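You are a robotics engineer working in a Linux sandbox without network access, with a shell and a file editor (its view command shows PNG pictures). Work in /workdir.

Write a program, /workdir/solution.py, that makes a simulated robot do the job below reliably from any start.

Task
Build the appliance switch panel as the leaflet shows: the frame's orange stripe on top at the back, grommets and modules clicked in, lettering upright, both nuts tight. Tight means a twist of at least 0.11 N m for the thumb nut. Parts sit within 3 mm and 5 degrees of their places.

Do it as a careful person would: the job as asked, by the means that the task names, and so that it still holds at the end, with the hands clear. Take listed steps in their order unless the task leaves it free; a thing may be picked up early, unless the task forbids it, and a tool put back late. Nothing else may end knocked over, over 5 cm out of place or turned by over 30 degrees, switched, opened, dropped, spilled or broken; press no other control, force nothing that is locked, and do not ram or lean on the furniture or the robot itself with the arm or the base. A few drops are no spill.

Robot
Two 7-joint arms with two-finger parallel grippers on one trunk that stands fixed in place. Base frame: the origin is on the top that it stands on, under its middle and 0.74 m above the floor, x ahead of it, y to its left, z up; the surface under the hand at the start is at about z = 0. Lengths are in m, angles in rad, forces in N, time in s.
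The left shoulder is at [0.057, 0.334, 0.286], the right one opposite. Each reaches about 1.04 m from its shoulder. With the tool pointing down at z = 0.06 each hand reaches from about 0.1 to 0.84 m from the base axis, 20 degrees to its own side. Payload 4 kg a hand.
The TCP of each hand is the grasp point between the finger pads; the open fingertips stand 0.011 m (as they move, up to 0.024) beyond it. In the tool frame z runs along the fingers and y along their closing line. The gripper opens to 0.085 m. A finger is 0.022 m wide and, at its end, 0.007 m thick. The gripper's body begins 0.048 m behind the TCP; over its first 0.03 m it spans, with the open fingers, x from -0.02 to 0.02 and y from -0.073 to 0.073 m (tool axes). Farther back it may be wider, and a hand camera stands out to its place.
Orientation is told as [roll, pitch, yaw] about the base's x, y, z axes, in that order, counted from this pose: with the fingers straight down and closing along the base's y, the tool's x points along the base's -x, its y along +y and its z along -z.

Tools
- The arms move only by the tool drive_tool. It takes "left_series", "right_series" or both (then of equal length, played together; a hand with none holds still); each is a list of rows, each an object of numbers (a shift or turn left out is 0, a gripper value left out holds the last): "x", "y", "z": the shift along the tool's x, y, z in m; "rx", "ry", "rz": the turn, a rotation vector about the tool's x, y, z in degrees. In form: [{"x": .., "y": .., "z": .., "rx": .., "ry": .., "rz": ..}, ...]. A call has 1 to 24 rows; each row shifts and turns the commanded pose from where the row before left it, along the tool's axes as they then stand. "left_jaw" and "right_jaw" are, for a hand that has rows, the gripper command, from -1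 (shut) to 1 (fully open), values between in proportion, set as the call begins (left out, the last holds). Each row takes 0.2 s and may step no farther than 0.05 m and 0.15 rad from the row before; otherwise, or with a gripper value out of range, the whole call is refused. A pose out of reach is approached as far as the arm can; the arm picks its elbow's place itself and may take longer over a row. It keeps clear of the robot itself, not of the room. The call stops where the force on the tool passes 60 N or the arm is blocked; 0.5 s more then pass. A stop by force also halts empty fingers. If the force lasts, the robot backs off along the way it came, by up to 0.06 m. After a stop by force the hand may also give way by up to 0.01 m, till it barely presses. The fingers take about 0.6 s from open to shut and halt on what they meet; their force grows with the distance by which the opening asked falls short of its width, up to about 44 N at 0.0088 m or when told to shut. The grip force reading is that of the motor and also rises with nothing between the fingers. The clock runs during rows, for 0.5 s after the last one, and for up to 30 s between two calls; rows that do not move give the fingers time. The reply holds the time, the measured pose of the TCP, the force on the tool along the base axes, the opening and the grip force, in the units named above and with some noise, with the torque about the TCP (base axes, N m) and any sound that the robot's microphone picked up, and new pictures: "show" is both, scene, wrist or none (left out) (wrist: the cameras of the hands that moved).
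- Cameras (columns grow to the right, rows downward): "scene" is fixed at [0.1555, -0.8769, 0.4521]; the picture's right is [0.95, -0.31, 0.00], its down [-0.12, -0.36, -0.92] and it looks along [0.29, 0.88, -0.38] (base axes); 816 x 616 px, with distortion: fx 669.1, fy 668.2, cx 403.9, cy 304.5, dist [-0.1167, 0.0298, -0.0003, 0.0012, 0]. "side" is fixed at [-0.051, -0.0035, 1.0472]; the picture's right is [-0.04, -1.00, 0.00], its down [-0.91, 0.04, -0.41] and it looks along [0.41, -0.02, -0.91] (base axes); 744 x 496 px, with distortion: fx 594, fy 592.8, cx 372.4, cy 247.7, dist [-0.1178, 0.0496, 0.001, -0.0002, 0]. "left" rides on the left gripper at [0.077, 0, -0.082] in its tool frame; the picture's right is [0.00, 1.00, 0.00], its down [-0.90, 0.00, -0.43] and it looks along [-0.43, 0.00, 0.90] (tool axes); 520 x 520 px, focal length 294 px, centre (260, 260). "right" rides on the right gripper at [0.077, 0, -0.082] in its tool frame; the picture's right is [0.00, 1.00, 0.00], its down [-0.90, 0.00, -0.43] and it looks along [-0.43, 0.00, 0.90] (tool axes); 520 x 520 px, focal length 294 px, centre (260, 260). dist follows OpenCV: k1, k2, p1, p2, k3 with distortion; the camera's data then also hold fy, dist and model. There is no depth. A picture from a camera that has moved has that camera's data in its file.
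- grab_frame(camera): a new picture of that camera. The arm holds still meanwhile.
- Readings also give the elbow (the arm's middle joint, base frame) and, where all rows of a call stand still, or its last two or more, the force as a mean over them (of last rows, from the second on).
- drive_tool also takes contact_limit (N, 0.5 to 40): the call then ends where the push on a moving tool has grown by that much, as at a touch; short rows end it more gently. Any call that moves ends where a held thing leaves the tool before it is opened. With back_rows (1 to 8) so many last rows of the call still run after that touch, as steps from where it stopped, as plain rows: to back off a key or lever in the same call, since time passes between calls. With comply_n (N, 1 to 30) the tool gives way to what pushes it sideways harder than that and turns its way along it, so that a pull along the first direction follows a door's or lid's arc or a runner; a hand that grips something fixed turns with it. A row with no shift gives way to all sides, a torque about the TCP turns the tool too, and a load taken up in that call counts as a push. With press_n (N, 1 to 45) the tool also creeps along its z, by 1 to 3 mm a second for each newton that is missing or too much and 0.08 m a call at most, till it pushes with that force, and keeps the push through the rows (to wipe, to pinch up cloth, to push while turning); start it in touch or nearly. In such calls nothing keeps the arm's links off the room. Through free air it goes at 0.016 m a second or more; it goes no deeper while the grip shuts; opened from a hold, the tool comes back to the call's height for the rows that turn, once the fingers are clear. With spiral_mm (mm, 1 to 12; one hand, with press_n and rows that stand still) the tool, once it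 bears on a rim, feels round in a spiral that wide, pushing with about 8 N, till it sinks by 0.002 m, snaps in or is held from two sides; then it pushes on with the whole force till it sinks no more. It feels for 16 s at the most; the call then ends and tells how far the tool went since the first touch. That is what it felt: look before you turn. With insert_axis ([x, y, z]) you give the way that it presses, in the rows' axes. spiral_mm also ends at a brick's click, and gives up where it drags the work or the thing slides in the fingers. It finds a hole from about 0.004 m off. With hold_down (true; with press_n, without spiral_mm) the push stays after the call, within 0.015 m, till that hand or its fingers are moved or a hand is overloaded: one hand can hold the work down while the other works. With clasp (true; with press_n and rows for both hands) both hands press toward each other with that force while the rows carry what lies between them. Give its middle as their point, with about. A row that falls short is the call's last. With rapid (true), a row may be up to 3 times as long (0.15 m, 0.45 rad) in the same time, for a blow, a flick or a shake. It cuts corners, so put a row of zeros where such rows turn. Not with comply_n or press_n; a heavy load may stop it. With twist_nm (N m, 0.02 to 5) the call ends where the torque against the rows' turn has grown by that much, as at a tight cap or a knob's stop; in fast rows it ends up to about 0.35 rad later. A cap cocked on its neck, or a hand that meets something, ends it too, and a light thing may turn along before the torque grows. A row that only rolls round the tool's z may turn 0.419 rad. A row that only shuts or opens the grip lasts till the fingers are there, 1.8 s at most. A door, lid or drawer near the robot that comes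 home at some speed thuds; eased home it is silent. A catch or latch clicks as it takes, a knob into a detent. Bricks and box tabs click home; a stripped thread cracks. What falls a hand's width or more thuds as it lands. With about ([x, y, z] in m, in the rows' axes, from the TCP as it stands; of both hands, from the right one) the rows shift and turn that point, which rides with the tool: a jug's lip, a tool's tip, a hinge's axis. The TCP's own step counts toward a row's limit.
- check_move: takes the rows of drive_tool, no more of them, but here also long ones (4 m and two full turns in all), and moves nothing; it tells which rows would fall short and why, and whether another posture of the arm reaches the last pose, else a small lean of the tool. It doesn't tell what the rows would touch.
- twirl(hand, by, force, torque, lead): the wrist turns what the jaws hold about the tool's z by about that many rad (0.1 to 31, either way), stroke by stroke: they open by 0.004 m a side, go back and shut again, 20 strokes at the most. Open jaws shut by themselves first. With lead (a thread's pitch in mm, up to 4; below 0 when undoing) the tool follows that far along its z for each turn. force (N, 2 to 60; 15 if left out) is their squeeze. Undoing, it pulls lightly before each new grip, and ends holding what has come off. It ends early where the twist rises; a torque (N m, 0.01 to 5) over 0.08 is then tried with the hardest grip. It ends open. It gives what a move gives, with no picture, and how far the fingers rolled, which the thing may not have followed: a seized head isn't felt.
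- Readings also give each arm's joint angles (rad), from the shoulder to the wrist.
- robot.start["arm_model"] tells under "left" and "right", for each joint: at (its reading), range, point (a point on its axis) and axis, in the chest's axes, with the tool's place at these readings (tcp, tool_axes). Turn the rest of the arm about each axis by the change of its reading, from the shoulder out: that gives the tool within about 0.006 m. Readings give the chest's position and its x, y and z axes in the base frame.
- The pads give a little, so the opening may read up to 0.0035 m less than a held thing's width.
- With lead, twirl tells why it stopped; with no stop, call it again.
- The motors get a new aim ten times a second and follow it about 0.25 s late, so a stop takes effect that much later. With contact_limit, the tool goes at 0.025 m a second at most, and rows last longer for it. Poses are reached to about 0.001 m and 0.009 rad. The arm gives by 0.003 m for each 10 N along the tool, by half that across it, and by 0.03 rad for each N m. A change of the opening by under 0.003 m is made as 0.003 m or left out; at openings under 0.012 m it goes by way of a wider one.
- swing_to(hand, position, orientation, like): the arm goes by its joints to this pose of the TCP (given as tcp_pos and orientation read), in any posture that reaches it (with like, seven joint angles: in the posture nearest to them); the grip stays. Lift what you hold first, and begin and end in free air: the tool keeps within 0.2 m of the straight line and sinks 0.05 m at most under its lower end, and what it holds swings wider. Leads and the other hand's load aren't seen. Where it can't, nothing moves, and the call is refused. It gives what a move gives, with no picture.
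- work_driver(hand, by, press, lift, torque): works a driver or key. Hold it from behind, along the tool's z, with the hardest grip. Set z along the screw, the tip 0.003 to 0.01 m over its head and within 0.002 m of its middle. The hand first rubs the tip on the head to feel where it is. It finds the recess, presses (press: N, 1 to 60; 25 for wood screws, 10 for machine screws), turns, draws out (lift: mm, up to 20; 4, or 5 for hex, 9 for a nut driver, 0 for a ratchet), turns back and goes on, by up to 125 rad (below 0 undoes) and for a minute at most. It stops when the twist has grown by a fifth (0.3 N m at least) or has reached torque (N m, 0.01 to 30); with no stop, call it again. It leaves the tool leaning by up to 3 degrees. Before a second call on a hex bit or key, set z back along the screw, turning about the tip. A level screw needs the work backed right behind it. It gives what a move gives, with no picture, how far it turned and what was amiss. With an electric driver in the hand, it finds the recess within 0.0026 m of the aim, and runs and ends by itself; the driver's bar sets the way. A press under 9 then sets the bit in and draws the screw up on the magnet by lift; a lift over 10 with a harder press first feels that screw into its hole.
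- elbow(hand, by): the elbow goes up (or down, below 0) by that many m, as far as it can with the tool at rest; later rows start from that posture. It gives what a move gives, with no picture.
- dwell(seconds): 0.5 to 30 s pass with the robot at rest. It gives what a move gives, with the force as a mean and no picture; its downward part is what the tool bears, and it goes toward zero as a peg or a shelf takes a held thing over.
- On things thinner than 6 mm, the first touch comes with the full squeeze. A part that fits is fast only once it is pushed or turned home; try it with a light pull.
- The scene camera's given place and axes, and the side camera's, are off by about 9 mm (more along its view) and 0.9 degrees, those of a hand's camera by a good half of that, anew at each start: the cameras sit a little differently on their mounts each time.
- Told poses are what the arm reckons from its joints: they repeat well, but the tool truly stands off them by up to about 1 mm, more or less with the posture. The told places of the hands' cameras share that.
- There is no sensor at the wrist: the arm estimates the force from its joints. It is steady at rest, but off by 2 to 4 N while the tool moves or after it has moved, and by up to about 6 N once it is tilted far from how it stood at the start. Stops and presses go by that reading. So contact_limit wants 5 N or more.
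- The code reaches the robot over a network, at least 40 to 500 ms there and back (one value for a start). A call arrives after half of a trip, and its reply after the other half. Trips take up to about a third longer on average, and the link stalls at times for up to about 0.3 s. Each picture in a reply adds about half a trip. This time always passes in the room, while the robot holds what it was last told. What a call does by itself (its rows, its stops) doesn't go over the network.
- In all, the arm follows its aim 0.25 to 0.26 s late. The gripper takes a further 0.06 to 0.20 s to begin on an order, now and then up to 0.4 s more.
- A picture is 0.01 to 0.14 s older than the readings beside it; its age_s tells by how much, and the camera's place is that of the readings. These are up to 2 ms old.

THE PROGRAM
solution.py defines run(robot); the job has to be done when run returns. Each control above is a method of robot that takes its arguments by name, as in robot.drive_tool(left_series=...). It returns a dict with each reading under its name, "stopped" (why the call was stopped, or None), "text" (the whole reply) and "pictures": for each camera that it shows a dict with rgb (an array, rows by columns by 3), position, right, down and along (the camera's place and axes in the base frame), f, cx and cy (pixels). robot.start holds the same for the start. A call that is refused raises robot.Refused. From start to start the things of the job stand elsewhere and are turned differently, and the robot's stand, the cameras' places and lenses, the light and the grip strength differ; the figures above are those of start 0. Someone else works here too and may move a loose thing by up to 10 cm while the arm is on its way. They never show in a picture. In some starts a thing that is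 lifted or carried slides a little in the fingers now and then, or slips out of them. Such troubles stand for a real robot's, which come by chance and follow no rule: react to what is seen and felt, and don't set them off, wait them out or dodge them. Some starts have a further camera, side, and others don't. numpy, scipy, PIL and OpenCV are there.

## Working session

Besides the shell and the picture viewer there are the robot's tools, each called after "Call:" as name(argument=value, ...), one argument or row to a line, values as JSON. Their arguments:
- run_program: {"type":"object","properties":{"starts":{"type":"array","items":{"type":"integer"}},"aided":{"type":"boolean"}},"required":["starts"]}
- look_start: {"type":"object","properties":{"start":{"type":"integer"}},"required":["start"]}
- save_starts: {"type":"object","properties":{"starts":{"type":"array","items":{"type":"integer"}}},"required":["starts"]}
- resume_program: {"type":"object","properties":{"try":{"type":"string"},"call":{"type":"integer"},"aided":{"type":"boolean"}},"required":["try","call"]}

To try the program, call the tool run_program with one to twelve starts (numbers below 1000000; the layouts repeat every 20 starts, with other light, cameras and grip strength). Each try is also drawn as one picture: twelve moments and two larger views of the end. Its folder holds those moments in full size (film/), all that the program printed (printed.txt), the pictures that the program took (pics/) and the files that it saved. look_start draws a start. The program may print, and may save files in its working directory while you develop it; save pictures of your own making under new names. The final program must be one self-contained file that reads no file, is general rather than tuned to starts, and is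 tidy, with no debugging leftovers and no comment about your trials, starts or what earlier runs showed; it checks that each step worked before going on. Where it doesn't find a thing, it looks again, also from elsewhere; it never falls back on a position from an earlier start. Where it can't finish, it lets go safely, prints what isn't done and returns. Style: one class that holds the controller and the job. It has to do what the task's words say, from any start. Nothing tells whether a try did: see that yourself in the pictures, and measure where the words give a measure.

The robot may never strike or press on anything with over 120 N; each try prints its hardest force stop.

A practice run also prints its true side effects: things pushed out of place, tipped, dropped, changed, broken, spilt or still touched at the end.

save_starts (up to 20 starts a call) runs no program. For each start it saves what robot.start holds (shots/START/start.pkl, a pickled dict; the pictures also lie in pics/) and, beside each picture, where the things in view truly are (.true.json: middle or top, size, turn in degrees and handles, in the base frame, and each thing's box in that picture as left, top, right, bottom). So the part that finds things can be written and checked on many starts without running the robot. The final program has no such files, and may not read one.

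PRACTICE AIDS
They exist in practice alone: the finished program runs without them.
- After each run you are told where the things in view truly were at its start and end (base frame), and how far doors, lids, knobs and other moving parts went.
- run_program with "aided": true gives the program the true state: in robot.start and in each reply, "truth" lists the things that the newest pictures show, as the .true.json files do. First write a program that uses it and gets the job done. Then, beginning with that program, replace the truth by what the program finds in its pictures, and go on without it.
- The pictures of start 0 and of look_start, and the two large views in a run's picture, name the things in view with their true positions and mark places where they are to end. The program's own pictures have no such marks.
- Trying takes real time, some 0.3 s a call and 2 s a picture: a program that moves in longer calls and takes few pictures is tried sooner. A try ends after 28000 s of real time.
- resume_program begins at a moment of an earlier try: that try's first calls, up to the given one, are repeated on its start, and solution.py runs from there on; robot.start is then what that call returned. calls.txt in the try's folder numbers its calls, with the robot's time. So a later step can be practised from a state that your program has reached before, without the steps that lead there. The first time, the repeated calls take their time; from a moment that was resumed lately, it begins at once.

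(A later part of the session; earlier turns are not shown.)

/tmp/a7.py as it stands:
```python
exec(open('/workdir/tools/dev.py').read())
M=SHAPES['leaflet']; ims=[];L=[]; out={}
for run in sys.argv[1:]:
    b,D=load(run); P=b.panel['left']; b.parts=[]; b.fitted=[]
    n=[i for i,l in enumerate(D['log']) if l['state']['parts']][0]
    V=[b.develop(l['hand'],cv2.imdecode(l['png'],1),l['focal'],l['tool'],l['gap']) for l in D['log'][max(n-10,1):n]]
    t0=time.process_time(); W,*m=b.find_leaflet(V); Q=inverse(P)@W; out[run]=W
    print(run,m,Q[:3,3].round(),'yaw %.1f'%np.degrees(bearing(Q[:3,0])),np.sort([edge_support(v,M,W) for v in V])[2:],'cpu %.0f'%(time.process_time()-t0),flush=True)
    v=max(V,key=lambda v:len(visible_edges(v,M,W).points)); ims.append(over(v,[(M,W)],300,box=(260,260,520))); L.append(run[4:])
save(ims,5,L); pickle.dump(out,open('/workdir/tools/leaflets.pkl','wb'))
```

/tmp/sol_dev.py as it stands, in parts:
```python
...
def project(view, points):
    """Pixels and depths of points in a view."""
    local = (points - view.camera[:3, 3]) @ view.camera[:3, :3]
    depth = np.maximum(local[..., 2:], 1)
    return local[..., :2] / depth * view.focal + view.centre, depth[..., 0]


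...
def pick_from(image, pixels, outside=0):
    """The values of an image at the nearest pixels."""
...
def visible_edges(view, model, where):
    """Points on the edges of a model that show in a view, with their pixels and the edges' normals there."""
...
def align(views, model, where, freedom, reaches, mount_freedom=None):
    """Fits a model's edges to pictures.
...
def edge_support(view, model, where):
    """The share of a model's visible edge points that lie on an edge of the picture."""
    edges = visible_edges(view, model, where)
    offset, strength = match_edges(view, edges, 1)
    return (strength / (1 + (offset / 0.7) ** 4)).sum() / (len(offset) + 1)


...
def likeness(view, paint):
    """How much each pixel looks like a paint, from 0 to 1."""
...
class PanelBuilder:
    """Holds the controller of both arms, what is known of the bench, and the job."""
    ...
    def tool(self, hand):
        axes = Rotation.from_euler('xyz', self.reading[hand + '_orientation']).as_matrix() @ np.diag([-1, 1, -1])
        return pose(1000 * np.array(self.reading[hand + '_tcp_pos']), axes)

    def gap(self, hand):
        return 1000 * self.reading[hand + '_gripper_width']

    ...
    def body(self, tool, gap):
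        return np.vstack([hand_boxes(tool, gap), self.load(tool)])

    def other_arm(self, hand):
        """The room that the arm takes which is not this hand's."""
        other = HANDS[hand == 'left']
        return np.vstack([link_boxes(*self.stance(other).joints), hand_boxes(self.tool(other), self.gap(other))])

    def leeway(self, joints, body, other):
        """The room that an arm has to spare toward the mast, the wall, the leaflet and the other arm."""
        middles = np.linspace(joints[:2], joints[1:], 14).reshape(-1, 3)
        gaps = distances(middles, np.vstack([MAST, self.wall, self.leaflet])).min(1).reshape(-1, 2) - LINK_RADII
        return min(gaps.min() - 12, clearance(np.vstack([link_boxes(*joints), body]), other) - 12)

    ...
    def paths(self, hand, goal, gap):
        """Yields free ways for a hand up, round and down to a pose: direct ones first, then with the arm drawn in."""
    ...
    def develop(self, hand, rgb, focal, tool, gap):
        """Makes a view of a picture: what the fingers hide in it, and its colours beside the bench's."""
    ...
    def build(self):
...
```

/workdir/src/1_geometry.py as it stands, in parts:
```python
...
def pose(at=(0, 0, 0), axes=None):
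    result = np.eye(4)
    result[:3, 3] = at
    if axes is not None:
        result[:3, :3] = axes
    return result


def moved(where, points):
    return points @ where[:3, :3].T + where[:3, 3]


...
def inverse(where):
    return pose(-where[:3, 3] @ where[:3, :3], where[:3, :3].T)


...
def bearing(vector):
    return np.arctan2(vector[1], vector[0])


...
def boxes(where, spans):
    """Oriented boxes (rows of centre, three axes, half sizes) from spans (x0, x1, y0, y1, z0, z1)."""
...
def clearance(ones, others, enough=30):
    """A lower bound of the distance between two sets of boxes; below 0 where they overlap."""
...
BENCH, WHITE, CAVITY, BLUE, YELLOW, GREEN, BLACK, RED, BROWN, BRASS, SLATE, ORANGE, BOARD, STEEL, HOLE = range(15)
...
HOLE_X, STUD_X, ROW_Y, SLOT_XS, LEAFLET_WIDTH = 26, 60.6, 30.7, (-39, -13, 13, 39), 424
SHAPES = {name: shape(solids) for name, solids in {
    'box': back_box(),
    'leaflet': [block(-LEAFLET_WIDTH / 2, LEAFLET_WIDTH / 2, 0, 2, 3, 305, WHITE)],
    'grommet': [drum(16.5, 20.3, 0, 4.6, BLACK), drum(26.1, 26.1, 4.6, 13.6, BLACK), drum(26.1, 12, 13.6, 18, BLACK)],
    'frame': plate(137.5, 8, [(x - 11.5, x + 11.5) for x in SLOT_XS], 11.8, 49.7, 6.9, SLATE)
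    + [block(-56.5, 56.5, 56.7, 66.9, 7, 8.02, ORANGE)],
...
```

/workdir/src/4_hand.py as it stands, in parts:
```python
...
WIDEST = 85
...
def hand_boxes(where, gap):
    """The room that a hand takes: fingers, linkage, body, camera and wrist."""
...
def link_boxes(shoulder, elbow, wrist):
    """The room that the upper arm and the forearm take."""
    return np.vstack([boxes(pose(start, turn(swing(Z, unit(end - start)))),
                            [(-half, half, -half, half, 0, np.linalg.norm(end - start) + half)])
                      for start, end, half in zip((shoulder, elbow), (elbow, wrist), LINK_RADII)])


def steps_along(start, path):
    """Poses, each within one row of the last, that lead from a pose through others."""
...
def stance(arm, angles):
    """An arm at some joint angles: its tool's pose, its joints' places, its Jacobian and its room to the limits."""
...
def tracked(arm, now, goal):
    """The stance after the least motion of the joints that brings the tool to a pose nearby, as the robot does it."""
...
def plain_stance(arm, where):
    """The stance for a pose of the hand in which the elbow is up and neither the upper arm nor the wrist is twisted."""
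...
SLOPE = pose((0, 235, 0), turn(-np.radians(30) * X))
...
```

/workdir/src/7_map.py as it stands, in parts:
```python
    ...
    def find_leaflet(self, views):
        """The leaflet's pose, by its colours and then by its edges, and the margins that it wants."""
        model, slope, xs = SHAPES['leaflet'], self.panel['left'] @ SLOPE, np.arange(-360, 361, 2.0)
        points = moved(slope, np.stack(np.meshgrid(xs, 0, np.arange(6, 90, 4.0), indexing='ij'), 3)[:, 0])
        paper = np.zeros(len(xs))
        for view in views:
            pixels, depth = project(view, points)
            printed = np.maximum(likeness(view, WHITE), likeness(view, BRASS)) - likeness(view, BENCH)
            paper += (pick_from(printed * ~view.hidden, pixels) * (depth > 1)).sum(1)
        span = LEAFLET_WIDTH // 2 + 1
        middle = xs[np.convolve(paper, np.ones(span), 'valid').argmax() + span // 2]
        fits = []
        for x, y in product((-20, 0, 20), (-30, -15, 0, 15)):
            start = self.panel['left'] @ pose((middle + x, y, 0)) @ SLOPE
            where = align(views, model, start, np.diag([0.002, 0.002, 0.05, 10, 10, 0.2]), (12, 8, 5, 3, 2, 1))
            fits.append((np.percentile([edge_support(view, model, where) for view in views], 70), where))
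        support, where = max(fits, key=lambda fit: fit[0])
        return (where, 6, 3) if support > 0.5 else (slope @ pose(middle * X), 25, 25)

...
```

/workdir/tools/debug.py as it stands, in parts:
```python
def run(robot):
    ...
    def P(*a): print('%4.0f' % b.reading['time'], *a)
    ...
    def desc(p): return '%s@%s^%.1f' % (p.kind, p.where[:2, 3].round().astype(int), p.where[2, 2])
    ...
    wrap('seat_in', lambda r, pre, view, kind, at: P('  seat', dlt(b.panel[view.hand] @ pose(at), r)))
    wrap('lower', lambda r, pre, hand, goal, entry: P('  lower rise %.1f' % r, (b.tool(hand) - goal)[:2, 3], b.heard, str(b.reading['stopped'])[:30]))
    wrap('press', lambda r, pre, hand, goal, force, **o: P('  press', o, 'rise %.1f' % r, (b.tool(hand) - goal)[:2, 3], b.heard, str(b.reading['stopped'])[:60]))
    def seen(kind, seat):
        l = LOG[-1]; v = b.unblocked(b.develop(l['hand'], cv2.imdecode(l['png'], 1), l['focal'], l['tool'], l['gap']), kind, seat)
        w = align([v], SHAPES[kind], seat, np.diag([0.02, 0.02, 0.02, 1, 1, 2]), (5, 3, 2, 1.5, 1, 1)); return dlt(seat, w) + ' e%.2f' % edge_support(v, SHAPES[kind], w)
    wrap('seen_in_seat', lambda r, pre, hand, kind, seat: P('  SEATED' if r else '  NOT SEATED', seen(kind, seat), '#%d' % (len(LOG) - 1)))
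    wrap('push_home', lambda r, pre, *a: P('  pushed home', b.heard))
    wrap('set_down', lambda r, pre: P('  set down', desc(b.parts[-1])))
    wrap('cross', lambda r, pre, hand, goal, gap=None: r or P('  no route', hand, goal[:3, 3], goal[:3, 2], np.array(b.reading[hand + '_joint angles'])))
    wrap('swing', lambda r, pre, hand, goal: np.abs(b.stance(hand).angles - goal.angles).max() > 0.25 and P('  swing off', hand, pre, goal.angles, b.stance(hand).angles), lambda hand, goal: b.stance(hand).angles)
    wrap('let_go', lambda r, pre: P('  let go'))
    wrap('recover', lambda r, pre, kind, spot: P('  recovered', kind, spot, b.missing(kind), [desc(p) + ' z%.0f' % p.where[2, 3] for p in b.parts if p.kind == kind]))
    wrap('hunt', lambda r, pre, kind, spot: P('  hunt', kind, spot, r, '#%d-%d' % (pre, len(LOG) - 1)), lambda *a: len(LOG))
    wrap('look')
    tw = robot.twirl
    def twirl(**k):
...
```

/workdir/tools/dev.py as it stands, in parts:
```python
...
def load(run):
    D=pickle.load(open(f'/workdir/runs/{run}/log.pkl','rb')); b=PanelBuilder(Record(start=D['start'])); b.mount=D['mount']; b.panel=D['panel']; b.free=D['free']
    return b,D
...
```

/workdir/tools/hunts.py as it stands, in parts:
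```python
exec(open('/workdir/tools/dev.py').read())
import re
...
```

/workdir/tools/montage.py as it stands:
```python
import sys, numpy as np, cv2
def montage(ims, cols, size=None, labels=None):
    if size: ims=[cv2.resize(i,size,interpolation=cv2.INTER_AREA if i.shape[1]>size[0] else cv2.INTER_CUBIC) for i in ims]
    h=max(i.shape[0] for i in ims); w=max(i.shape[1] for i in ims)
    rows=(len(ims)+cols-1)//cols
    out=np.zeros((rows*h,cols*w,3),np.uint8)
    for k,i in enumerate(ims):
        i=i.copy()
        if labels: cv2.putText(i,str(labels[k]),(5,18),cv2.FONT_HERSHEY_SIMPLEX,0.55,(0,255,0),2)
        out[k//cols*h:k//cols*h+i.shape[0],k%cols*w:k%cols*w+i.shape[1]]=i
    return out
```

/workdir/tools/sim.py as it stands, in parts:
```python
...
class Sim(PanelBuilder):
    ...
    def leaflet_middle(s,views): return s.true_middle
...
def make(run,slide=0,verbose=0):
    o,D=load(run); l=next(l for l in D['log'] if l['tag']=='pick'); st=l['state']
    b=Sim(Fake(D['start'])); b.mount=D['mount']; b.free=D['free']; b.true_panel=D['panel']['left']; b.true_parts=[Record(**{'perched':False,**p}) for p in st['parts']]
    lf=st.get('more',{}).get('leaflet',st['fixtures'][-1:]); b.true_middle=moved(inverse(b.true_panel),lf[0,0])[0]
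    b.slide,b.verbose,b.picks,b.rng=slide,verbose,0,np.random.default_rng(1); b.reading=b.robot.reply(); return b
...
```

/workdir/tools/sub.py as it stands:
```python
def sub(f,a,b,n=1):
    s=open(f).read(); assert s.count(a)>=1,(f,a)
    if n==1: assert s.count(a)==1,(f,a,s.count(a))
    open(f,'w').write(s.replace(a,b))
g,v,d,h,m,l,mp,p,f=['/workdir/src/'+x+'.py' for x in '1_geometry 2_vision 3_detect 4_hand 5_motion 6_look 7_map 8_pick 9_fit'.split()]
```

```bash
cd /workdir; export OMP_NUM_THREADS=1; cat > /tmp/a8.py <<'E'
exec(open('/workdir/tools/dev.py').read())
M=SHAPES['leaflet']
for run in sys.argv[1:]:
    b,D=load(run); P=b.panel['left']; b.parts=[]; b.fitted=[]
    n=[i for i,l in enumerate(D['log']) if l['state']['parts']][0]
    views=[b.develop(l['hand'],cv2.imdecode(l['png'],1),l['focal'],l['tool'],l['gap']) for l in D['log'][max(n-10,1):n]]
    model, slope, xs = SHAPES['leaflet'], P @ SLOPE, np.arange(-360, 361, 2.0)
    points = moved(slope, np.stack(np.meshgrid(xs, 0, np.arange(6, 90, 4.0), indexing='ij'), 3)[:, 0])
    paper = np.zeros(len(xs))
    for view in views:
        pixels, depth = project(view, points)
        printed = np.maximum(likeness(view, WHITE), likeness(view, BRASS)) - likeness(view, BENCH)
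        paper += (pick_from(printed * ~view.hidden, pixels) * (depth > 1)).sum(1)
    span = LEAFLET_WIDTH // 2 + 1
    middle = xs[np.convolve(paper, np.ones(span), 'valid').argmax() + span // 2]
    print(run,middle)
    R=[]
    for x, y in product((-20, 0, 20), (-30, -15, 0, 15)):
        start = P @ pose((middle + x, y, 0)) @ SLOPE
        where = align(views, model, start, np.diag([0.002, 0.002, 0.05, 10, 10, 0.2]), (12, 8, 5, 3, 2, 1))
        s=[edge_support(v,model,where) for v in views]; w=[len(visible_edges(v,model,where).points) for v in views]
        Q=inverse(P)@where
        R.append((np.average(s,weights=w),np.percentile(s,70),Q[:3,3].round(),np.degrees(bearing(Q[:3,0])),np.round(s,1),w))
    for r in sorted(R,key=lambda r:-r[0])[::3]: print('   %.2f %.2f'%r[:2],r[2],'%.1f'%r[3],r[4],r[5])
E
python3 /tmp/a8.py 027_start27 027_start33 027_start39 027_start40 025_start2 025_start23
```

```text
027_start27 -20.0
   0.57 0.45 [-20. 238.   0.] -1.1 [1.  0.4 0.  0.  0.  0.4 0.5 0.9 0.  0. ] [24, 49, 1, 0, 0, 40, 40, 23, 0, 0]
   0.52 0.48 [-24. 237.   0.] -1.1 [0.9 0.1 0.  0.  0.  0.7 0.4 1.  0.  0. ] [25, 49, 1, 0, 0, 42, 40, 23, 0, 0]
   0.51 0.48 [-23. 238.   0.] -1.1 [1.  0.1 0.  0.  0.  0.7 0.4 1.  0.  0. ] [25, 49, 1, 0, 0, 42, 40, 23, 0, 0]
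   0.16 0.12 [-32. 203.   0.] 1.8 [0.1 0.3 0.1 0.  0.1 0.3 0.2 0.1 0.  0.1] [23, 55, 30, 0, 35, 53, 47, 42, 0, 16]
027_start33 -54.0
   0.61 0.31 [-50. 245.   0.] 0.2 [1.  0.4 0.1 0.  0.  0.9 0.3 0.  0.  0. ] [36, 38, 5, 0, 0, 59, 52, 0, 0, 0]
   0.61 0.32 [-50. 245.   0.] 0.2 [1.  0.4 0.1 0.  0.  0.8 0.3 0.  0.  0. ] [36, 38, 5, 0, 0, 59, 52, 0, 0, 0]
   0.60 0.32 [-50. 245.   0.] 0.2 [1.  0.4 0.1 0.  0.  0.8 0.3 0.  0.  0. ] [36, 38, 5, 0, 0, 59, 52, 0, 0, 0]
   0.18 0.17 [-60. 215.   0.] 0.4 [0.2 0.1 0.1 0.  0.  0.3 0.1 0.2 0.  0. ] [48, 45, 28, 0, 0, 69, 55, 8, 0, 0]
027_start39 -56.0
   0.50 0.28 [-54. 229.   0.] 0.9 [0.5 0.7 0.  0.  0.  0.2 0.7 0.  0.  0. ] [51, 47, 0, 0, 0, 55, 48, 0, 0, 0]
   0.46 0.12 [-56. 227.   0.] 1.5 [0.7 0.1 0.  0.  0.  0.8 0.1 0.  0.  0. ] [52, 47, 0, 0, 0, 55, 48, 0, 0, 0]
   0.46 0.12 [-56. 227.   0.] 1.5 [0.7 0.1 0.  0.  0.  0.8 0.1 0.  0.  0. ] [52, 47, 0, 0, 0, 55, 48, 0, 0, 0]
   0.46 0.11 [-56. 227.   0.] 1.5 [0.7 0.1 0.  0.  0.  0.8 0.1 0.  0.  0. ] [52, 47, 0, 0, 0, 55, 48, 0, 0, 0]
027_start40 -30.0
   0.80 0.81 [-29. 236.   0.] 0.5 [0.6 1.  0.9 0.  0.  0.6 0.8 0.9 0.  0. ] [24, 37, 16, 0, 0, 33, 37, 17, 0, 0]
   0.79 0.80 [-29. 236.   0.] 0.5 [0.6 1.  0.9 0.  0.  0.6 0.8 0.9 0.  0. ] [24, 37, 16, 0, 0, 33, 37, 17, 0, 0]
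   0.64 0.71 [-36. 245.   0.] 0.4 [0.7 0.6 0.9 0.  0.  0.7 0.4 0.9 0.  0. ] [25, 35, 13, 0, 0, 30, 35, 14, 0, 0]
   0.15 0.13 [-48. 207.   0.] -0.2 [0.1 0.3 0.1 0.  0.1 0.2 0.1 0.1 0.  0.1] [23, 44, 25, 0, 41, 43, 43, 29, 0, 25]
025_start2 -92.0
   0.70 0.67 [-90. 244.   0.] 0.5 [1.  0.4 0.9 0.  0.  0.7 0.7 0.  0.  0. ] [38, 41, 14, 0, 0, 60, 54, 0, 0, 0]
   0.69 0.67 [-90. 244.   0.] 0.4 [1.  0.3 0.9 0.  0.  0.6 0.8 0.  0.  0. ] [38, 41, 14, 0, 0, 60, 55, 0, 0, 0]
   0.68 0.66 [-90. 244.   0.] 0.4 [1.  0.3 0.9 0.  0.  0.6 0.8 0.  0.  0. ] [38, 41, 14, 0, 0, 60, 55, 0, 0, 0]
   0.16 0.16 [-94. 211.   0.] 2.8 [0.2 0.1 0.2 0.  0.  0.2 0.1 0.2 0.  0. ] [50, 48, 35, 0, 8, 72, 59, 47, 0, 1]
025_start23 40.0
   0.58 0.57 [ 37. 241.   0.] -0.9 [0.6 0.6 0.9 0.  0.  0.8 0.2 0.5 0.  0. ] [51, 43, 21, 0, 0, 33, 41, 22, 0, 0]
   0.57 0.58 [ 37. 242.   0.] -0.8 [0.5 0.6 0.9 0.  0.  0.8 0.2 0.6 0.  0. ] [51, 43, 21, 0, 0, 33, 41, 22, 0, 0]
   0.57 0.59 [ 37. 242.   0.] -0.9 [0.5 0.6 1.  0.  0.  0.8 0.3 0.6 0.  0. ] [51, 43, 21, 0, 0, 33, 41, 22, 0, 0]
   0.16 0.14 [ 49. 204.   0.] -1.8 [0.3 0.2 0.1 0.  0.1 0.2 0.1 0.  0.  0. ] [62, 49, 38, 0, 22, 43, 50, 34, 0, 30]
```

```bash
cd /workdir; export OMP_NUM_THREADS=1; python3 - <<'E'
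exec(open('/workdir/tools/sub.py').read())
sub(mp,"""            fits.append((np.percentile([edge_support(view, model, where) for view in views], 70), where))
""","""            shown = [len(visible_edges(view, model, where).points) + 0.1 for view in views]
            fits.append((np.average([edge_support(view, model, where) for view in views], weights=shown), where))
""")
sub(mp,"support > 0.5 else","support > 0.35 else")
E
python3 /tmp/a7.py 027_start40 027_start41 027_start44 027_start46 027_start27 027_start31 027_start32 027_start33 027_start35 027_start37 027_start38 027_start39 025_start2 025_start23 025_start5 025_start9 025_start16 026_start28 026_start30 026_start34 | cut -c1-90; cat tools/sim.py
```

```text
027_start40 [6, 3] [-29. 236.   0.] yaw 0.5 [0.   0.   0.64 0.65 0.77 0.89 0.94 0.96] cpu 
027_start41 [6, 3] [-58. 235.   0.] yaw 0.1 [0.   0.   0.   0.43 0.54 0.87 0.91 0.96] cpu 
027_start44 [6, 3] [-48. 234.   0.] yaw -0.3 [0.   0.   0.23 0.41 0.53 0.78 0.87 0.92] cpu
027_start46 [6, 3] [-141.  227.    0.] yaw 1.7 [0.   0.   0.5  0.56 0.58 0.59 0.76 0.83] c
027_start27 [6, 3] [-20. 238.   0.] yaw -1.1 [0.   0.   0.   0.38 0.42 0.52 0.94 0.95] cpu
027_start31 [6, 3] [-43. 240.   0.] yaw -0.4 [0.   0.   0.24 0.36 0.86 0.88 0.88 0.89] cpu
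027_start32 [6, 3] [-70. 212.   0.] yaw 0.4 [0.07 0.1  0.31 0.46 0.66 0.84 0.94 0.97] cpu 
027_start33 [6, 3] [-50. 245.   0.] yaw 0.2 [0.   0.   0.   0.12 0.26 0.44 0.86 0.97] cpu 
027_start35 [6, 3] [-39. 237.   0.] yaw 0.6 [0.   0.   0.35 0.46 0.66 0.7  0.71 0.91] cpu 
027_start37 [6, 3] [-61. 238.   0.] yaw -1.4 [0.   0.   0.29 0.55 0.66 0.94 0.95 0.96] cpu
027_start38 [6, 3] [-19. 237.   0.] yaw 0.7 [0.   0.   0.61 0.66 0.67 0.7  0.8  0.95] cpu 
027_start39 [6, 3] [-54. 229.   0.] yaw 0.9 [0.   0.   0.   0.   0.18 0.53 0.67 0.69] cpu 
025_start2 [6, 3] [-90. 244.   0.] yaw 0.5 [0.   0.   0.   0.41 0.65 0.72 0.92 0.95] cpu 1
025_start23 [6, 3] [ 37. 241.   0.] yaw -0.9 [0.   0.   0.24 0.53 0.56 0.57 0.82 0.95] cpu
025_start5 [6, 3] [-84. 239.   0.] yaw -0.2 [0.   0.   0.   0.37 0.42 0.7  0.77 0.83] cpu 
025_start9 [6, 3] [  8. 239.   0.] yaw -1.1 [0.   0.   0.4  0.53 0.61 0.72 0.96 0.96] cpu 
025_start16 [6, 3] [-29. 242.   0.] yaw -0.8 [0.01 0.09 0.52 0.54 0.66 0.7  0.75 0.8 ] cpu
026_start28 [6, 3] [-58. 232.   0.] yaw -3.1 [0.11 0.38 0.46 0.54 0.65 0.75 0.86 0.94] cpu
026_start30 [6, 3] [-114.  228.    0.] yaw -1.9 [0.   0.01 0.59 0.63 0.84 0.85 0.86 0.88] 
026_start34 [6, 3] [-25. 238.   0.] yaw 0.9 [0.   0.   0.17 0.37 0.56 0.91 0.92 0.93] cpu 
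exec(open('/workdir/tools/dev.py').read())
def sat_tracked(arm,now,goal):
    for share in (0.5,1,1,1):
        e=np.r_[(goal-now.tool)[:3,3]/1000,turn_vector(goal[:3,:3]@now.tool[:3,:3].T)]; J=now.jacobian.copy()
        for _ in range(2):
            st=J.T@np.linalg.solve(J@J.T+1e-5*np.eye(6),e); J[:,((now.angles>=arm.limits[1]-1e-6)&(st>0))|((now.angles<=arm.limits[0]+1e-6)&(st<0))]=0
        now=stance(arm,np.clip(now.angles+share*st.clip(-.6,.6),*arm.limits))
    return now
class Fake:
    Refused=type('Refused',(Exception,),{})
    def __init__(s,start):
        s.arms={h:arm_of(start,h) for h in HANDS}; s.now={h:stance(s.arms[h],np.array(start[h+'_joint angles'])) for h in HANDS}
        s.gap={h:85. for h in HANDS}; s.t=0; s.width=0; s.start=start; s.n=dict(calls=0,rows=0,elbow=0,swing=0,short=0); s.trace=[]
    def reply(s,stopped=None):
        r=dict(time=s.t,stopped=stopped,text='')
        for h in HANDS:
            T=s.now[h].tool; r[h+'_tcp_pos']=T[:3,3]/1000; r[h+'_orientation']=Rotation.from_matrix(T[:3,:3]@np.diag([-1,1,-1])).as_euler('xyz')
            r[h+'_gripper_width']=s.gap[h]/1000; r[h+'_joint angles']=s.now[h].angles.copy()
        return r
    def go(s,h,rows):
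        now=s.now[h]; T=now.tool; a=s.arms[h]; short=False; tr=[]
        for r in rows:
            E=T@pose(1000*np.array([r.get(k,0) for k in 'xyz']),turn(np.radians([r.get(k,0) for k in('rx','ry','rz')])))
            for W in steps_along(T,[E]): now=sat_tracked(a,now,W)
            T=E
            if apart(now.tool,T)[0]>3 or apart(now.tool,T)[1]>0.02: short=True
            tr.append(now)
        return now,short,tr
    def drive_tool(s,**k):
        h='left' if 'left_series' in k else 'right'; rows=k[h+'_series']
        assert 1<=len(rows)<=24
        for r in rows: assert np.linalg.norm([r.get(a,0) for a in 'xyz'])<=0.05 and np.radians(np.linalg.norm([r.get(a,0) for a in('rx','ry','rz')]))<=0.15
        s.now[h],short,tr=s.go(h,rows); s.n['short']+=short; s.trace+=[(h,x) for x in tr]
        if short: print('   SHORT',h,s.now[h].angles,s.now[h].tool[:3,3])
        if h+'_jaw' in k: s.gap[h]=(k[h+'_jaw']+1)*42.5 or s.width
        s.t+=0.2*len(rows)+0.8; s.n['calls']+=1; s.n['rows']+=len(rows); return s.reply()
    def check_move(s,**k):
        h='left' if 'left_series' in k else 'right'
        return dict(text='fall short' if s.go(h,k[h+'_series'])[1] else '')
    def elbow(s,hand,by): s.now[hand]=real_elbow(s.arms[hand],s.now[hand]); s.t+=2; s.n['elbow']+=1; return s.reply()
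    def swing_to(s,hand,position,orientation,like): s.t+=0.9+2.9*np.abs(s.now[hand].angles-like).max(); s.now[hand]=stance(s.arms[hand],np.array(like)); s.n['swing']+=1; return s.reply()
class Sim(PanelBuilder):
    slide=0; verbose=0
    said=0
    def P(s,*a):
        s.said+=1
        if s.said<9 or s.verbose: print('%5.0f'%s.robot.t,*a)
    def photo(s,hand): s.robot.t+=1.5; return Record(hand=hand,tool=s.tool(hand),rgb=None,focal=0)
    def develop(s,*a): return None
    def find_box(s):
        for hand,x,y in (('right',340,0),('right',300,-150),('left',300,150),('right',450,-100)):
            if s.look(hand,np.array([x,y,0.]),440,(QUARTER,-QUARTER,np.pi)): return s.true_panel
    def fit_mount(s,hand,views,panel):
        s.panel[hand]=panel
        if len(views)<5: s.P('calibration views',hand,len(views))
        return len(views)>2
    def leaflet_middle(s,views): return s.true_middle
    def observe(s,view,but=None): pass
    def search(s,found):
        if s.true_parts:
            n=[0]
            def cnt(): n[0]+=1; return n[0]>9
            PanelBuilder.search(s,cnt); s.parts,s.true_parts=s.true_parts,None; s.P('surveyed')
        return found()
    def review(s,view,part,closely=False): return True
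    def pick(s,plan,at):
        s.robot.width=plan.width
        if s.verbose: s.P('PLAN',plan.part.kind,plan.part.where[:3,3].round(),'%.1f'%plan.part.where[2,2],plan.hand,plan.aim,'%.1f'%plan.cost)
        s.picks+=1; return PanelBuilder.pick(s,plan,at)
    def inspect(s):
        part=s.held
        if s.slide and s.rng.random()<s.slide:
            part.grip=part.grip@pose((0,0,15))@pose(s.rng.normal(0,1.5,3)*(1,0,1),turn(Y*s.rng.normal(0,0.05 if part.kind in OUTLINES else 0.25)))@pose((0,0,-15))
        return s.photo(part.hand)
    def seat_in(s,view,kind,at): return s.panel[view.hand]@pose(at)
    def press(s,hand,goal,force,**o): s.heard='snap'; return 0
    def tighten(s,seat): pass
    def seen_in_seat(s,hand,kind,seat): return True
    def cross(s,hand,goal,gap=None):
        r=PanelBuilder.cross(s,hand,goal,gap)
        if not r: s.P('no route',hand,goal[:3,3].round(),goal[:3,2],s.stance(hand).angles.round(1),s.tool(hand)[:3,3].round(),s.why(hand,goal,gap))
        elif abs(s.stance(hand).angles[2])>0.8 or s.stance(hand).angles[5]<0: s.P('twisted',hand,goal[:3,3].round(),goal[:3,2],s.stance(hand).angles.round(1))
        return r
    def why(s,hand,goal,gap):
        out=[]; arm=s.arms[hand]; other=s.other_arm(hand)
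        for path in s.paths(hand,goal,max(s.gap(hand),gap or 0)):
            now=s.stance(hand); st=steps_along(s.tool(hand),path); was=True; r='ok?'; n=0
            for k,W in enumerate(st):
                if abs(now.angles[2])>0.6: now=plain_stance(arm,now.tool)
                bf,now=now,tracked(arm,now,W); L=link_boxes(*now.joints)
                bad='mast' if clearance(L,MAST)<=8 else 'wall' if clearance(L,s.wall)<=8 else 'leaf' if clearance(L,s.leaflet)<=8 else 'arm' if clearance(np.vstack([L,s.body(now.tool,WIDEST)]),other)<=12 else ''
                if now.spare<(0.02 if k==len(st)-1 else -0.3): r='q%d'%(1+np.minimum(now.angles-arm.limits[0],arm.limits[1]-now.angles).argmin()); break
                if np.abs(now.angles-bf.angles).max()>1.1 or apart(now.tool,W)[0]>3: r='jump'; break
                if bad and (was or k==len(st)-1): r=bad; break
                was=not bad
            out.append('%s@%d/%d'%(r,k,len(st)))
        return ' '.join(out[:5])
    def let_go(s):
        part=s.held; PanelBuilder.let_go(s); s.P('let go')
        part.where=laid(SHAPES[part.kind],FLAT,0,s.lost.spot); part.level=0; s.parts.append(part); s.lost=None
def make(run,slide=0,verbose=0):
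    o,D=load(run); l=next(l for l in D['log'] if l['tag']=='pick'); st=l['state']
    b=Sim(Fake(D['start'])); b.mount=D['mount']; b.free=D['free']; b.true_panel=D['panel']['left']; b.true_parts=[Record(**{'perched':False,**p}) for p in st['parts']]
    lf=st.get('more',{}).get('leaflet',st['fixtures'][-1:]); b.true_middle=moved(inverse(b.true_panel),lf[0,0])[0]
    b.slide,b.verbose,b.picks,b.rng=slide,verbose,0,np.random.default_rng(1); b.reading=b.robot.reply(); return b
if __name__=='__main__':
    for run in sys.argv[3:]:
        b=make(run,float(sys.argv[1]),int(sys.argv[2])); t0=time.process_time(); print('==',run,len(b.true_parts),'parts'); b.build()
        print('   fitted',len(b.fitted),'t %.0f'%b.robot.t,'picks',b.picks,b.robot.n,'cpu %.0f'%(time.process_time()-t0),flush=True)
```

```bash
cd /workdir; export OMP_NUM_THREADS=1; python3 - <<'E'
s=open('tools/sim.py').read()
s=s.replace("def leaflet_middle(s,views): return s.true_middle","def find_leaflet(s,views): return s.true_leaflet,6,3")
s=s.replace("    lf=st.get('more',{}).get('leaflet',st['fixtures'][-1:]); b.true_middle=moved(inverse(b.true_panel),lf[0,0])[0]\n","    b.true_leaflet=pickle.load(open('/workdir/tools/leaflets.pkl','rb'))[run]\n")
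s=s.replace("""b.robot.n,'cpu""","""b.robot.n,'leaflet clearance %.0f'%min(clearance(np.vstack([hand_boxes(x.tool,30),link_boxes(*x.joints)]),boxes(b.true_leaflet,[(-212,212,0,100,0,305)])) for h,x in b.robot.trace),'cpu""")
open('tools/sim.py','w').write(s)
s=open('tools/debug.py').read()
s=s.replace("P('  set down', desc(b.parts[-1])))","P('  set down', [desc(p) for p in b.parts[-1:]]))")
open('tools/debug.py','w').write(s)
E
timeout 3000 python3 tools/sim.py 0.3 0 027_start40 027_start41 027_start44 027_start46 027_start27 027_start31 027_start32 027_start33 027_start35 027_start37 027_start38 027_start39 025_start2 025_start23 025_start5 025_start9 025_start16 026_start28 026_start30 026_start34 > /tmp/sim.txt 2>&1; cut -c1-200 /tmp/sim.txt
```

```text
== 027_start40 18 parts
  157 surveyed
Trying again, since the fuse module cannot be fitted in this grip.
Trying again, since the fuse module cannot be fitted in this grip.
Trying again, since the red carrier cannot be fitted in this grip.
Trying again, since the red carrier cannot be fitted in this grip.
Trying again, since the red carrier cannot be fitted in this grip.
The panel is built.
   fitted 18 t 917 picks 30 {'calls': 394, 'rows': 1924, 'elbow': 0, 'swing': 34, 'short': 0} leaflet clearance 11 cpu 13
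== 027_start41 18 parts
  150 surveyed
Trying again, since the black rocker cannot be fitted in this grip.
Trying again, since the black rocker cannot be fitted in this grip.
Trying again, since the fuse module cannot be fitted in this grip.
Trying again, since the red carrier cannot be fitted in this grip.
Trying again, since the red carrier cannot be fitted in this grip.
Trying again, since the red carrier cannot be fitted in this grip.
The panel is built.
   fitted 18 t 829 picks 29 {'calls': 372, 'rows': 1755, 'elbow': 0, 'swing': 20, 'short': 0} leaflet clearance 14 cpu 10
== 027_start44 18 parts
  154 surveyed
  332 no route left [537. 419.  92.] [-0.14 -0.82 -0.56] [ 1.2  0.9  1.   2.3  1.1 -0.4  1.1] [490. 226.  27.] ok?@16/17 ok?@27/28 ok?@28/29 ok?@29/30 q7@56/61
  332 no route left [533. 419.  92.] [ 0.14 -0.82 -0.56] [ 1.2  0.9  1.   2.3  1.1 -0.4  1.1] [490. 226.  27.] ok?@17/18 ok?@30/31 ok?@31/32 ok?@32/33 q7@59/64
  332 no route left [533. 216.  92.] [ 0.14  0.82 -0.56] [ 1.2  0.9  1.   2.3  1.1 -0.4  1.1] [490. 226.  27.] ok?@33/34 ok?@45/46 ok?@46/47 ok?@45/46 q7@18/22
  332 no route left [533. 174.  92.] [ 0.14 -0.82 -0.56] [ 1.2  0.9  1.   2.3  1.1 -0.4  1.1] [490. 226.  27.] ok?@17/18 ok?@31/32 ok?@32/33 ok?@33/34 q7@59/62
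  332 no route left [467. 454.  92.] [-0.14 -0.82 -0.56] [ 1.2  0.9  1.   2.3  1.1 -0.4  1.1] [490. 226.  27.] ok?@16/17 ok?@28/29 ok?@29/30 ok?@30/31 q7@56/58
  332 no route left [535. 160. 100.] [ 0.  0. -1.] [ 1.2  0.9  1.   2.3  1.1 -0.4  1.1] [490. 226.  27.] ok?@6/7 ok?@14/15 ok?@16/17 ok?@20/21 q7@47/50
  332 no route left [535. 160. 100.] [ 0.  0. -1.] [ 1.2  0.9  1.   2.3  1.1 -0.4  1.1] [490. 226.  27.] ok?@18/19 ok?@23/24 ok?@27/28 ok?@31/32 q7@16/36
Stopped, since no place was found to set the green rocker down. Not fitted: green rocker, black rocker, fuse module, fuse module, fuse module, fuse module, brown carrier, red carrier, brown carrier, r
   fitted 5 t 342 picks 8 {'calls': 121, 'rows': 761, 'elbow': 0, 'swing': 16, 'short': 0} leaflet clearance 20 cpu 21
== 027_start46 18 parts
  156 surveyed
Trying again, since the black rocker cannot be fitted in this grip.
Trying again, since the black rocker cannot be fitted in this grip.
Trying again, since the brown carrier cannot be fitted in this grip.
Trying again, since the red carrier cannot be fitted in this grip.
Trying again, since the red carrier cannot be fitted in this grip.
The panel is built.
   fitted 18 t 920 picks 30 {'calls': 396, 'rows': 1916, 'elbow': 0, 'swing': 35, 'short': 0} leaflet clearance 12 cpu 13
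== 027_start27 18 parts
  150 surveyed
Trying again, since the brown carrier cannot be fitted in this grip.
Trying again, since the brown carrier cannot be fitted in this grip.
Trying again, since the nut cannot be fitted in this grip.
The panel is built.
   fitted 18 t 825 picks 28 {'calls': 361, 'rows': 1767, 'elbow': 0, 'swing': 24, 'short': 0} leaflet clearance 11 cpu 15
== 027_start31 18 parts
  148 surveyed
Trying again, since the black rocker cannot be fitted in this grip.
Trying again, since the black rocker cannot be fitted in this grip.
Trying again, since the brown carrier cannot be fitted in this grip.
Trying again, since the red carrier cannot be fitted in this grip.
Trying again, since the red carrier cannot be fitted in this grip.
The panel is built.
   fitted 18 t 906 picks 30 {'calls': 391, 'rows': 1973, 'elbow': 0, 'swing': 27, 'short': 0} leaflet clearance 11 cpu 12
== 027_start32 18 parts
  153 surveyed
Trying again, since the green rocker cannot be fitted in this grip.
Trying again, since the green rocker cannot be fitted in this grip.
Trying again, since the fuse module cannot be fitted in this grip.
Trying again, since the fuse module cannot be fitted in this grip.
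Trying again, since the red carrier cannot be fitted in this grip.
Trying again, since the red carrier cannot be fitted in this grip.
The panel is built.
   fitted 18 t 1017 picks 32 {'calls': 424, 'rows': 2181, 'elbow': 0, 'swing': 40, 'short': 0} leaflet clearance 16 cpu 14
== 027_start33 18 parts
  152 surveyed
Trying again, since the green rocker cannot be fitted in this grip.
Trying again, since the green rocker cannot be fitted in this grip.
Trying again, since the fuse module cannot be fitted in this grip.
Trying again, since the fuse module cannot be fitted in this grip.
Trying again, since the red carrier cannot be fitted in this grip.
Trying again, since the red carrier cannot be fitted in this grip.
The panel is built.
   fitted 18 t 905 picks 34 {'calls': 415, 'rows': 1834, 'elbow': 0, 'swing': 25, 'short': 0} leaflet clearance 14 cpu 13
== 027_start35 18 parts
  152 surveyed
  418 let go
Trying again, since the nut cannot be fitted in this grip.
The panel is built.
   fitted 18 t 749 picks 25 {'calls': 331, 'rows': 1597, 'elbow': 0, 'swing': 22, 'short': 0} leaflet clearance 18 cpu 10
== 027_start37 18 parts
  153 surveyed
Trying again, since the fuse module cannot be fitted in this grip.
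Trying again, since the fuse module cannot be fitted in this grip.
Trying again, since the fuse module cannot be fitted in this grip.
Trying again, since the red carrier cannot be fitted in this grip.
Trying again, since the red carrier cannot be fitted in this grip.
Trying again, since the red carrier cannot be fitted in this grip.
The panel is built.
   fitted 18 t 877 picks 29 {'calls': 379, 'rows': 1871, 'elbow': 0, 'swing': 28, 'short': 0} leaflet clearance 15 cpu 12
== 027_start38 18 parts
  150 surveyed
Trying again, since the black rocker cannot be fitted in this grip.
Trying again, since the black rocker cannot be fitted in this grip.
Trying again, since the fuse module cannot be fitted in this grip.
Trying again, since the red carrier cannot be fitted in this grip.
The panel is built.
   fitted 18 t 818 picks 28 {'calls': 362, 'rows': 1723, 'elbow': 0, 'swing': 24, 'short': 0} leaflet clearance 13 cpu 10
== 027_start39 18 parts
  188 surveyed
Trying again, since the brown carrier cannot be fitted in this grip.
Trying again, since the brown carrier cannot be fitted in this grip.
  789 no route right [284. 193.  94.] [ 0.32  0.12 -0.94] [ 1.6  0.8 -0.2  1.7  0.8  0.7  1.3] [ 45. 206.  34.] arm@5/19 arm@5/62
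  789 no route right [284. 195.  94.] [ 0.35  0.   -0.94] [ 1.6  0.8 -0.2  1.7  0.8  0.7  1.3] [ 45. 206.  34.] arm@5/18 arm@5/63
  789 no route right [284. 228.  94.] [ 0.32  0.12 -0.94] [ 1.6  0.8 -0.2  1.7  0.8  0.7  1.3] [ 45. 206.  34.] arm@5/18 arm@5/62
  789 no route right [319. 193.  94.] [ 0.32  0.12 -0.94] [ 1.6  0.8 -0.2  1.7  0.8  0.7  1.3] [ 45. 206.  34.] arm@5/19 arm@5/62
  789 no route right [319. 228.  94.] [ 0.32  0.12 -0.94] [ 1.6  0.8 -0.2  1.7  0.8  0.7  1.3] [ 45. 206.  34.] arm@5/20 arm@5/61
  789 no route right [290. 195.  98.] [ 0.  0. -1.] [ 1.6  0.8 -0.2  1.7  0.8  0.7  1.3] [ 45. 206.  34.] arm@5/18 arm@5/59
  789 no route right [290. 195.  98.] [ 0.  0. -1.] [ 1.6  0.8 -0.2  1.7  0.8  0.7  1.3] [ 45. 206.  34.] arm@5/44 q7@11/19
Trying again, since the nut cannot be fitted in this grip.
The panel is built.
   fitted 18 t 915 picks 30 {'calls': 395, 'rows': 1877, 'elbow': 0, 'swing': 38, 'short': 0} leaflet clearance 12 cpu 17
== 025_start2 18 parts
  201 surveyed
Trying again, since the fuse module cannot be fitted in this grip.
Trying again, since the fuse module cannot be fitted in this grip.
Trying again, since the red carrier cannot be fitted in this grip.
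Trying again, since the red carrier cannot be fitted in this grip.
The panel is built.
   fitted 18 t 1135 picks 35 {'calls': 463, 'rows': 2465, 'elbow': 0, 'swing': 50, 'short': 0} leaflet clearance 10 cpu 20
== 025_start23 18 parts
  149 surveyed
Trying again, since the black rocker cannot be fitted in this grip.
Trying again, since the black rocker cannot be fitted in this grip.
Trying again, since the red carrier cannot be fitted in this grip.
Trying again, since the red carrier cannot be fitted in this grip.
The panel is built.
   fitted 18 t 917 picks 33 {'calls': 409, 'rows': 1929, 'elbow': 0, 'swing': 25, 'short': 0} leaflet clearance 20 cpu 15
== 025_start5 18 parts
    0 no route right [388.   2. 346.] [-0.23  0.   -0.97] [-0.8  0.6 -1.5  1.5  0.6  1.6  2.5] [ 457. -296.  327.] arm@7/10 arm@12/19 arm@16/20 arm@18/22 q7@3/49
    0 no route right [342. -48. 346.] [ 0.    0.23 -0.97] [-0.8  0.6 -1.5  1.5  0.6  1.6  2.5] [ 457. -296.  327.] arm@11/14 arm@18/22 arm@20/23 arm@23/26 q7@3/37
    0 no route right [338.  48. 346.] [ 0.   -0.23 -0.97] [-0.8  0.6 -1.5  1.5  0.6  1.6  2.5] [ 457. -296.  327.] arm@23/38 arm@24/41 arm@36/43 arm@40/46 q7@8/14
  223 surveyed
Trying again, since the green rocker cannot be fitted in this grip.
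Trying again, since the green rocker cannot be fitted in this grip.
Trying again, since the brown carrier cannot be fitted in this grip.
Trying again, since the brown carrier cannot be fitted in this grip.
Trying again, since the brown carrier cannot be fitted in this grip.
The panel is built.
   fitted 18 t 1061 picks 30 {'calls': 422, 'rows': 2264, 'elbow': 0, 'swing': 53, 'short': 0} leaflet clearance 16 cpu 20
== 025_start9 18 parts
  215 surveyed
Trying again, since the green rocker cannot be fitted in this grip.
Trying again, since the green rocker cannot be fitted in this grip.
Trying again, since the fuse module cannot be fitted in this grip.
Trying again, since the red carrier cannot be fitted in this grip.
Trying again, since the red carrier cannot be fitted in this grip.
The panel is built.
   fitted 18 t 1152 picks 35 {'calls': 467, 'rows': 2354, 'elbow': 0, 'swing': 59, 'short': 0} leaflet clearance 11 cpu 17
== 025_start16 18 parts
    8 twisted left [ 86. 699. 220.] [ 0.  0. -1.] [ 0.7 -0.7  1.6  1.9  0.7  1.3  1.2]
   51 twisted left [401. 152. 255.] [-0.14 -0.18 -0.97] [ 2.5 -0.8  1.6  1.8  0.6  1.3  1.2]
  144 surveyed
Trying again, since the brown carrier cannot be fitted in this grip.
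Trying again, since the brown carrier cannot be fitted in this grip.
Trying again, since the nut cannot be fitted in this grip.
The panel is built.
   fitted 18 t 883 picks 29 {'calls': 378, 'rows': 1846, 'elbow': 0, 'swing': 31, 'short': 0} leaflet clearance 12 cpu 14
== 026_start28 18 parts
  146 surveyed
Trying again, since the fuse module cannot be fitted in this grip.
Trying again, since the fuse module cannot be fitted in this grip.
Trying again, since the brown carrier cannot be fitted in this grip.
Trying again, since the brown carrier cannot be fitted in this grip.
Trying again, since the red carrier cannot be fitted in this grip.
Trying again, since the red carrier cannot be fitted in this grip.
The panel is built.
   fitted 18 t 848 picks 29 {'calls': 375, 'rows': 1776, 'elbow': 0, 'swing': 25, 'short': 0} leaflet clearance 10 cpu 12
== 026_start30 18 parts
    0 no route right [388.  -1. 350.] [-0.23  0.   -0.97] [ 2.2 -0.5  1.4  1.6  0.5  1.6  2.3] [ 390. -244.  369.] arm@4/8 arm@11/19 arm@15/19 arm@17/21 arm@34/49
  145 surveyed
The panel is built.
   fitted 18 t 736 picks 22 {'calls': 312, 'rows': 1538, 'elbow': 0, 'swing': 31, 'short': 0} leaflet clearance 19 cpu 12
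== 026_start34 18 parts
  156 surveyed
  377 twisted right [503. 146.  88.] [-0.16  0.9  -0.4 ] [-0.1  1.3 -0.9  1.5 -0.7  0.5  2.2]
Trying again, since the black rocker cannot be fitted in this grip.
Trying again, since the black rocker cannot be fitted in this grip.
Traceback (most recent call last):
  File "/workdir/tools/sim.py", line 108, in <module>
    b=make(run,float(sys.argv[1]),int(sys.argv[2])); t0=time.process_time(); print('==',run,len(b.true_parts),'parts'); b.build()
                                                                                                                        ~~~~~~~^^
  File "/tmp/sol_dev.py", line 2037, in build
    self.step(kind, at)
    ~~~~~~~~~^^^^^^^^^^
  File "/tmp/sol_dev.py", line 2012, in step
    self.recover(kind, self.panel['left'][:3, 3])
    ~~~~~~~~~~~~^^^^^^^^^^^^^^^^^^^^^^^^^^^^^^^^^
  File "/tmp/sol_dev.py", line 1405, in recover
    or self.hunt(kind, spot) or self.sweep(found, [spot] + self.lookouts(), *sweep)
       ~~~~~~~~~^^^^^^^^^^^^
  File "/tmp/sol_dev.py", line 1416, in hunt
    best = self.locate(views, kind, spot)
  File "/tmp/sol_dev.py", line 1428, in locate
    ranked.append(self.triangulate(views, kind, where))
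                  ~~~~~~~~~~~~~~~~^^^^^^^^^^^^^^^^^^^^
  File "/tmp/sol_dev.py", line 1486, in triangulate
    views = [self.unblocked(view, kind, where) for view in views]
             ~~~~~~~~~~~~~~^^^^^^^^^^^^^^^^^^^
  File "/tmp/sol_dev.py", line 1513, in unblocked
    return behind(view, np.vstack([self.obstacles(but), self.load(view.tool)]), SHAPES[kind], where)
  File "/tmp/sol_dev.py", line 320, in behind
    return Record(**{**vars(view), 'blockers': things[in_the_way(things, view.camera[:3, 3], points).any(0)]})
                                                                         ^^^^^^^^^^^
AttributeError: 'types.SimpleNamespace' object has no attribute 'camera'
```

```bash
cd /workdir; export OMP_NUM_THREADS=1; python3 tools/sim.py 0.3 1 026_start34 2>&1 | cut -c1-200 | head -30; cat > /tmp/s1.py <<'E'
__name__='x'; exec(open('/workdir/tools/sim.py').read())
b=make('027_start44',0.3,1)
class Stop(Exception): pass
def cross(hand,goal,gap=None):
    r=PanelBuilder.cross(b,hand,goal,gap)
    if not r and b.robot.t>300:
        s=b; arm=s.arms[hand]; other=s.other_arm(hand)
        for path in s.paths(hand,goal,max(s.gap(hand),gap or 0)):
            now=s.stance(hand)
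            for W in steps_along(s.tool(hand),path):
                pl=plain_stance(arm,W); now=tracked(arm,now,W)
                print(W[:3,3].round(),now.angles,pl.angles,'%.2f %.2f'%(now.spare,pl.spare),'%.0f'%s.leeway(now.joints,s.body(now.tool,WIDEST),other))
            raise Stop
    return r
b.cross=cross
try: b.build()
except Stop: pass
E
python3 /tmp/s1.py | cut -c1-200
```

```text
== 026_start34 18 parts
  156 surveyed
  156 PLAN grommet [ 502. -124.   -0.] 1.0 right fit 0.0
  179 PLAN grommet [216. -99.  -0.] 1.0 left fit 0.7
  213 PLAN frame [ 248. -309.   10.] 1.0 left fit 1.5
  244 PLAN blue rocker [510. 173.  11.] 0.1 left stand 9.7
  264 PLAN blue rocker [535. 300.   0.] 1.0 left fit 0.0
  295 PLAN yellow rocker [374. 408.  11.] 0.1 left stand 9.6
  315 PLAN yellow rocker [535. 300.   0.] 1.0 left fit 0.0
  346 PLAN green rocker [467. 101.  11.] 0.1 right stand 13.7
  377 twisted right [503. 146.  88.] [-0.16  0.9  -0.4 ] [-0.1  1.3 -0.9  1.5 -0.7  0.5  2.2]
  383 PLAN green rocker [500. 160.   0.] 1.0 left fit 0.7
  418 PLAN black rocker [489. 223.  -0.] 1.0 left fit 0.0
Trying again, since the black rocker cannot be fitted in this grip.
  443 PLAN black rocker [535.  90.   0.] 1.0 left fit 0.0
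Trying again, since the black rocker cannot be fitted in this grip.
  463 PLAN black rocker [535. 160.   0.] 1.0 left fit 0.0
  481 PLAN fuse module [422. 171.   0.] 1.0 left fit 0.0
  506 PLAN fuse module [326. 125.   0.] 1.0 left fit 0.2
  523 PLAN fuse module [417. 304.  11.] 0.1 left stand 9.3
  546 PLAN fuse module [500. 125.   0.] 1.0 left fit 0.0
Traceback (most recent call last):
  File "/workdir/tools/sim.py", line 108, in <module>
    b=make(run,float(sys.argv[1]),int(sys.argv[2])); t0=time.process_time(); print('==',run,len(b.true_parts),'parts'); b.build()
                                                                                                                        ~~~~~~~^^
  File "/tmp/sol_dev.py", line 2037, in build
    self.step(kind, at)
    ~~~~~~~~~^^^^^^^^^^
  File "/tmp/sol_dev.py", line 2012, in step
    self.recover(kind, self.panel['left'][:3, 3])
[490. 226.  56.] [ 1.13  0.8   0.92  2.28  1.22 -0.23  1.03] [ 0.5   0.62 -0.    2.26  1.81  0.39  0.53] 0.25 0.27 18
[490. 226.  85.] [0.92 0.58 0.58 2.26 1.47 0.08 0.86] [0.5  0.53 0.   2.24 1.57 0.38 0.8 ] 0.27 0.29 18
[489. 240.  86.] [0.5  0.52 0.11 2.17 0.97 0.31 1.4 ] [0.42 0.52 0.   2.17 1.06 0.35 1.31] 0.36 0.36 18
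[487. 251.  86.] [ 0.26  0.52 -0.11  2.09  0.73  0.44  1.64] [0.34 0.52 0.   2.09 0.62 0.4  1.74] 0.45 0.44 18
[486. 262.  87.] [ 0.09  0.55 -0.24  2.01  0.56  0.55  1.8 ] [0.27 0.53 0.   2.01 0.33 0.5  2.02] 0.53 0.52 18
[484. 271.  87.] [-0.04  0.58 -0.33  1.93  0.43  0.65  1.92] [0.19 0.55 0.   1.94 0.13 0.6  2.2 ] 0.60 0.59 18
[484. 280.  88.] [-0.15  0.62 -0.39  1.85  0.33  0.75  2.  ] [ 0.11  0.58 -0.    1.86 -0.    0.72  2.31] 0.68 0.67 18
[484. 289.  88.] [-0.25  0.67 -0.43  1.78  0.23  0.84  2.07] [ 0.03  0.62 -0.    1.79 -0.11  0.83  2.39] 0.75 0.67 18
[486. 298.  89.] [-0.33  0.72 -0.46  1.71  0.15  0.93  2.12] [-0.04  0.66 -0.    1.72 -0.2   0.93  2.44] 0.82 0.61 18
[490. 307.  89.] [-0.41  0.78 -0.48  1.64  0.08  1.01  2.16] [-0.12  0.71  0.    1.65 -0.28  1.04  2.48] 0.89 0.57 18
[496. 318.  89.] [-0.49  0.84 -0.5   1.56  0.02  1.09  2.19] [-0.2   0.77  0.    1.58 -0.34  1.14  2.51] 0.86 0.54 18
[503. 332.  90.] [-0.56  0.9  -0.51  1.49 -0.04  1.17  2.22] [-0.27  0.83  0.    1.5  -0.41  1.24  2.54] 0.83 0.52 18
[511. 348.  90.] [-0.62  0.97 -0.52  1.41 -0.1   1.25  2.24] [-0.35  0.9   0.    1.42 -0.47  1.34  2.55] 0.79 0.50 18
[520. 368.  91.] [-0.69  1.04 -0.52  1.32 -0.15  1.34  2.26] [-0.43  0.97  0.    1.33 -0.53  1.44  2.56] 0.71 0.50 18
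[529. 391.  91.] [-0.75  1.12 -0.53  1.22 -0.2   1.42  2.27] [-0.5   1.05  0.    1.24 -0.59  1.55  2.56] 0.62 0.50 18
[537. 419.  92.] [-0.81  1.21 -0.54  1.11 -0.25  1.52  2.27] [-0.58  1.13  0.    1.13 -0.65  1.65  2.54] 0.52 0.39 18
[537. 419.  92.] [-0.81  1.21 -0.54  1.11 -0.25  1.52  2.27] [-0.58  1.13  0.    1.13 -0.65  1.65  2.54] 0.52 0.39 18
```

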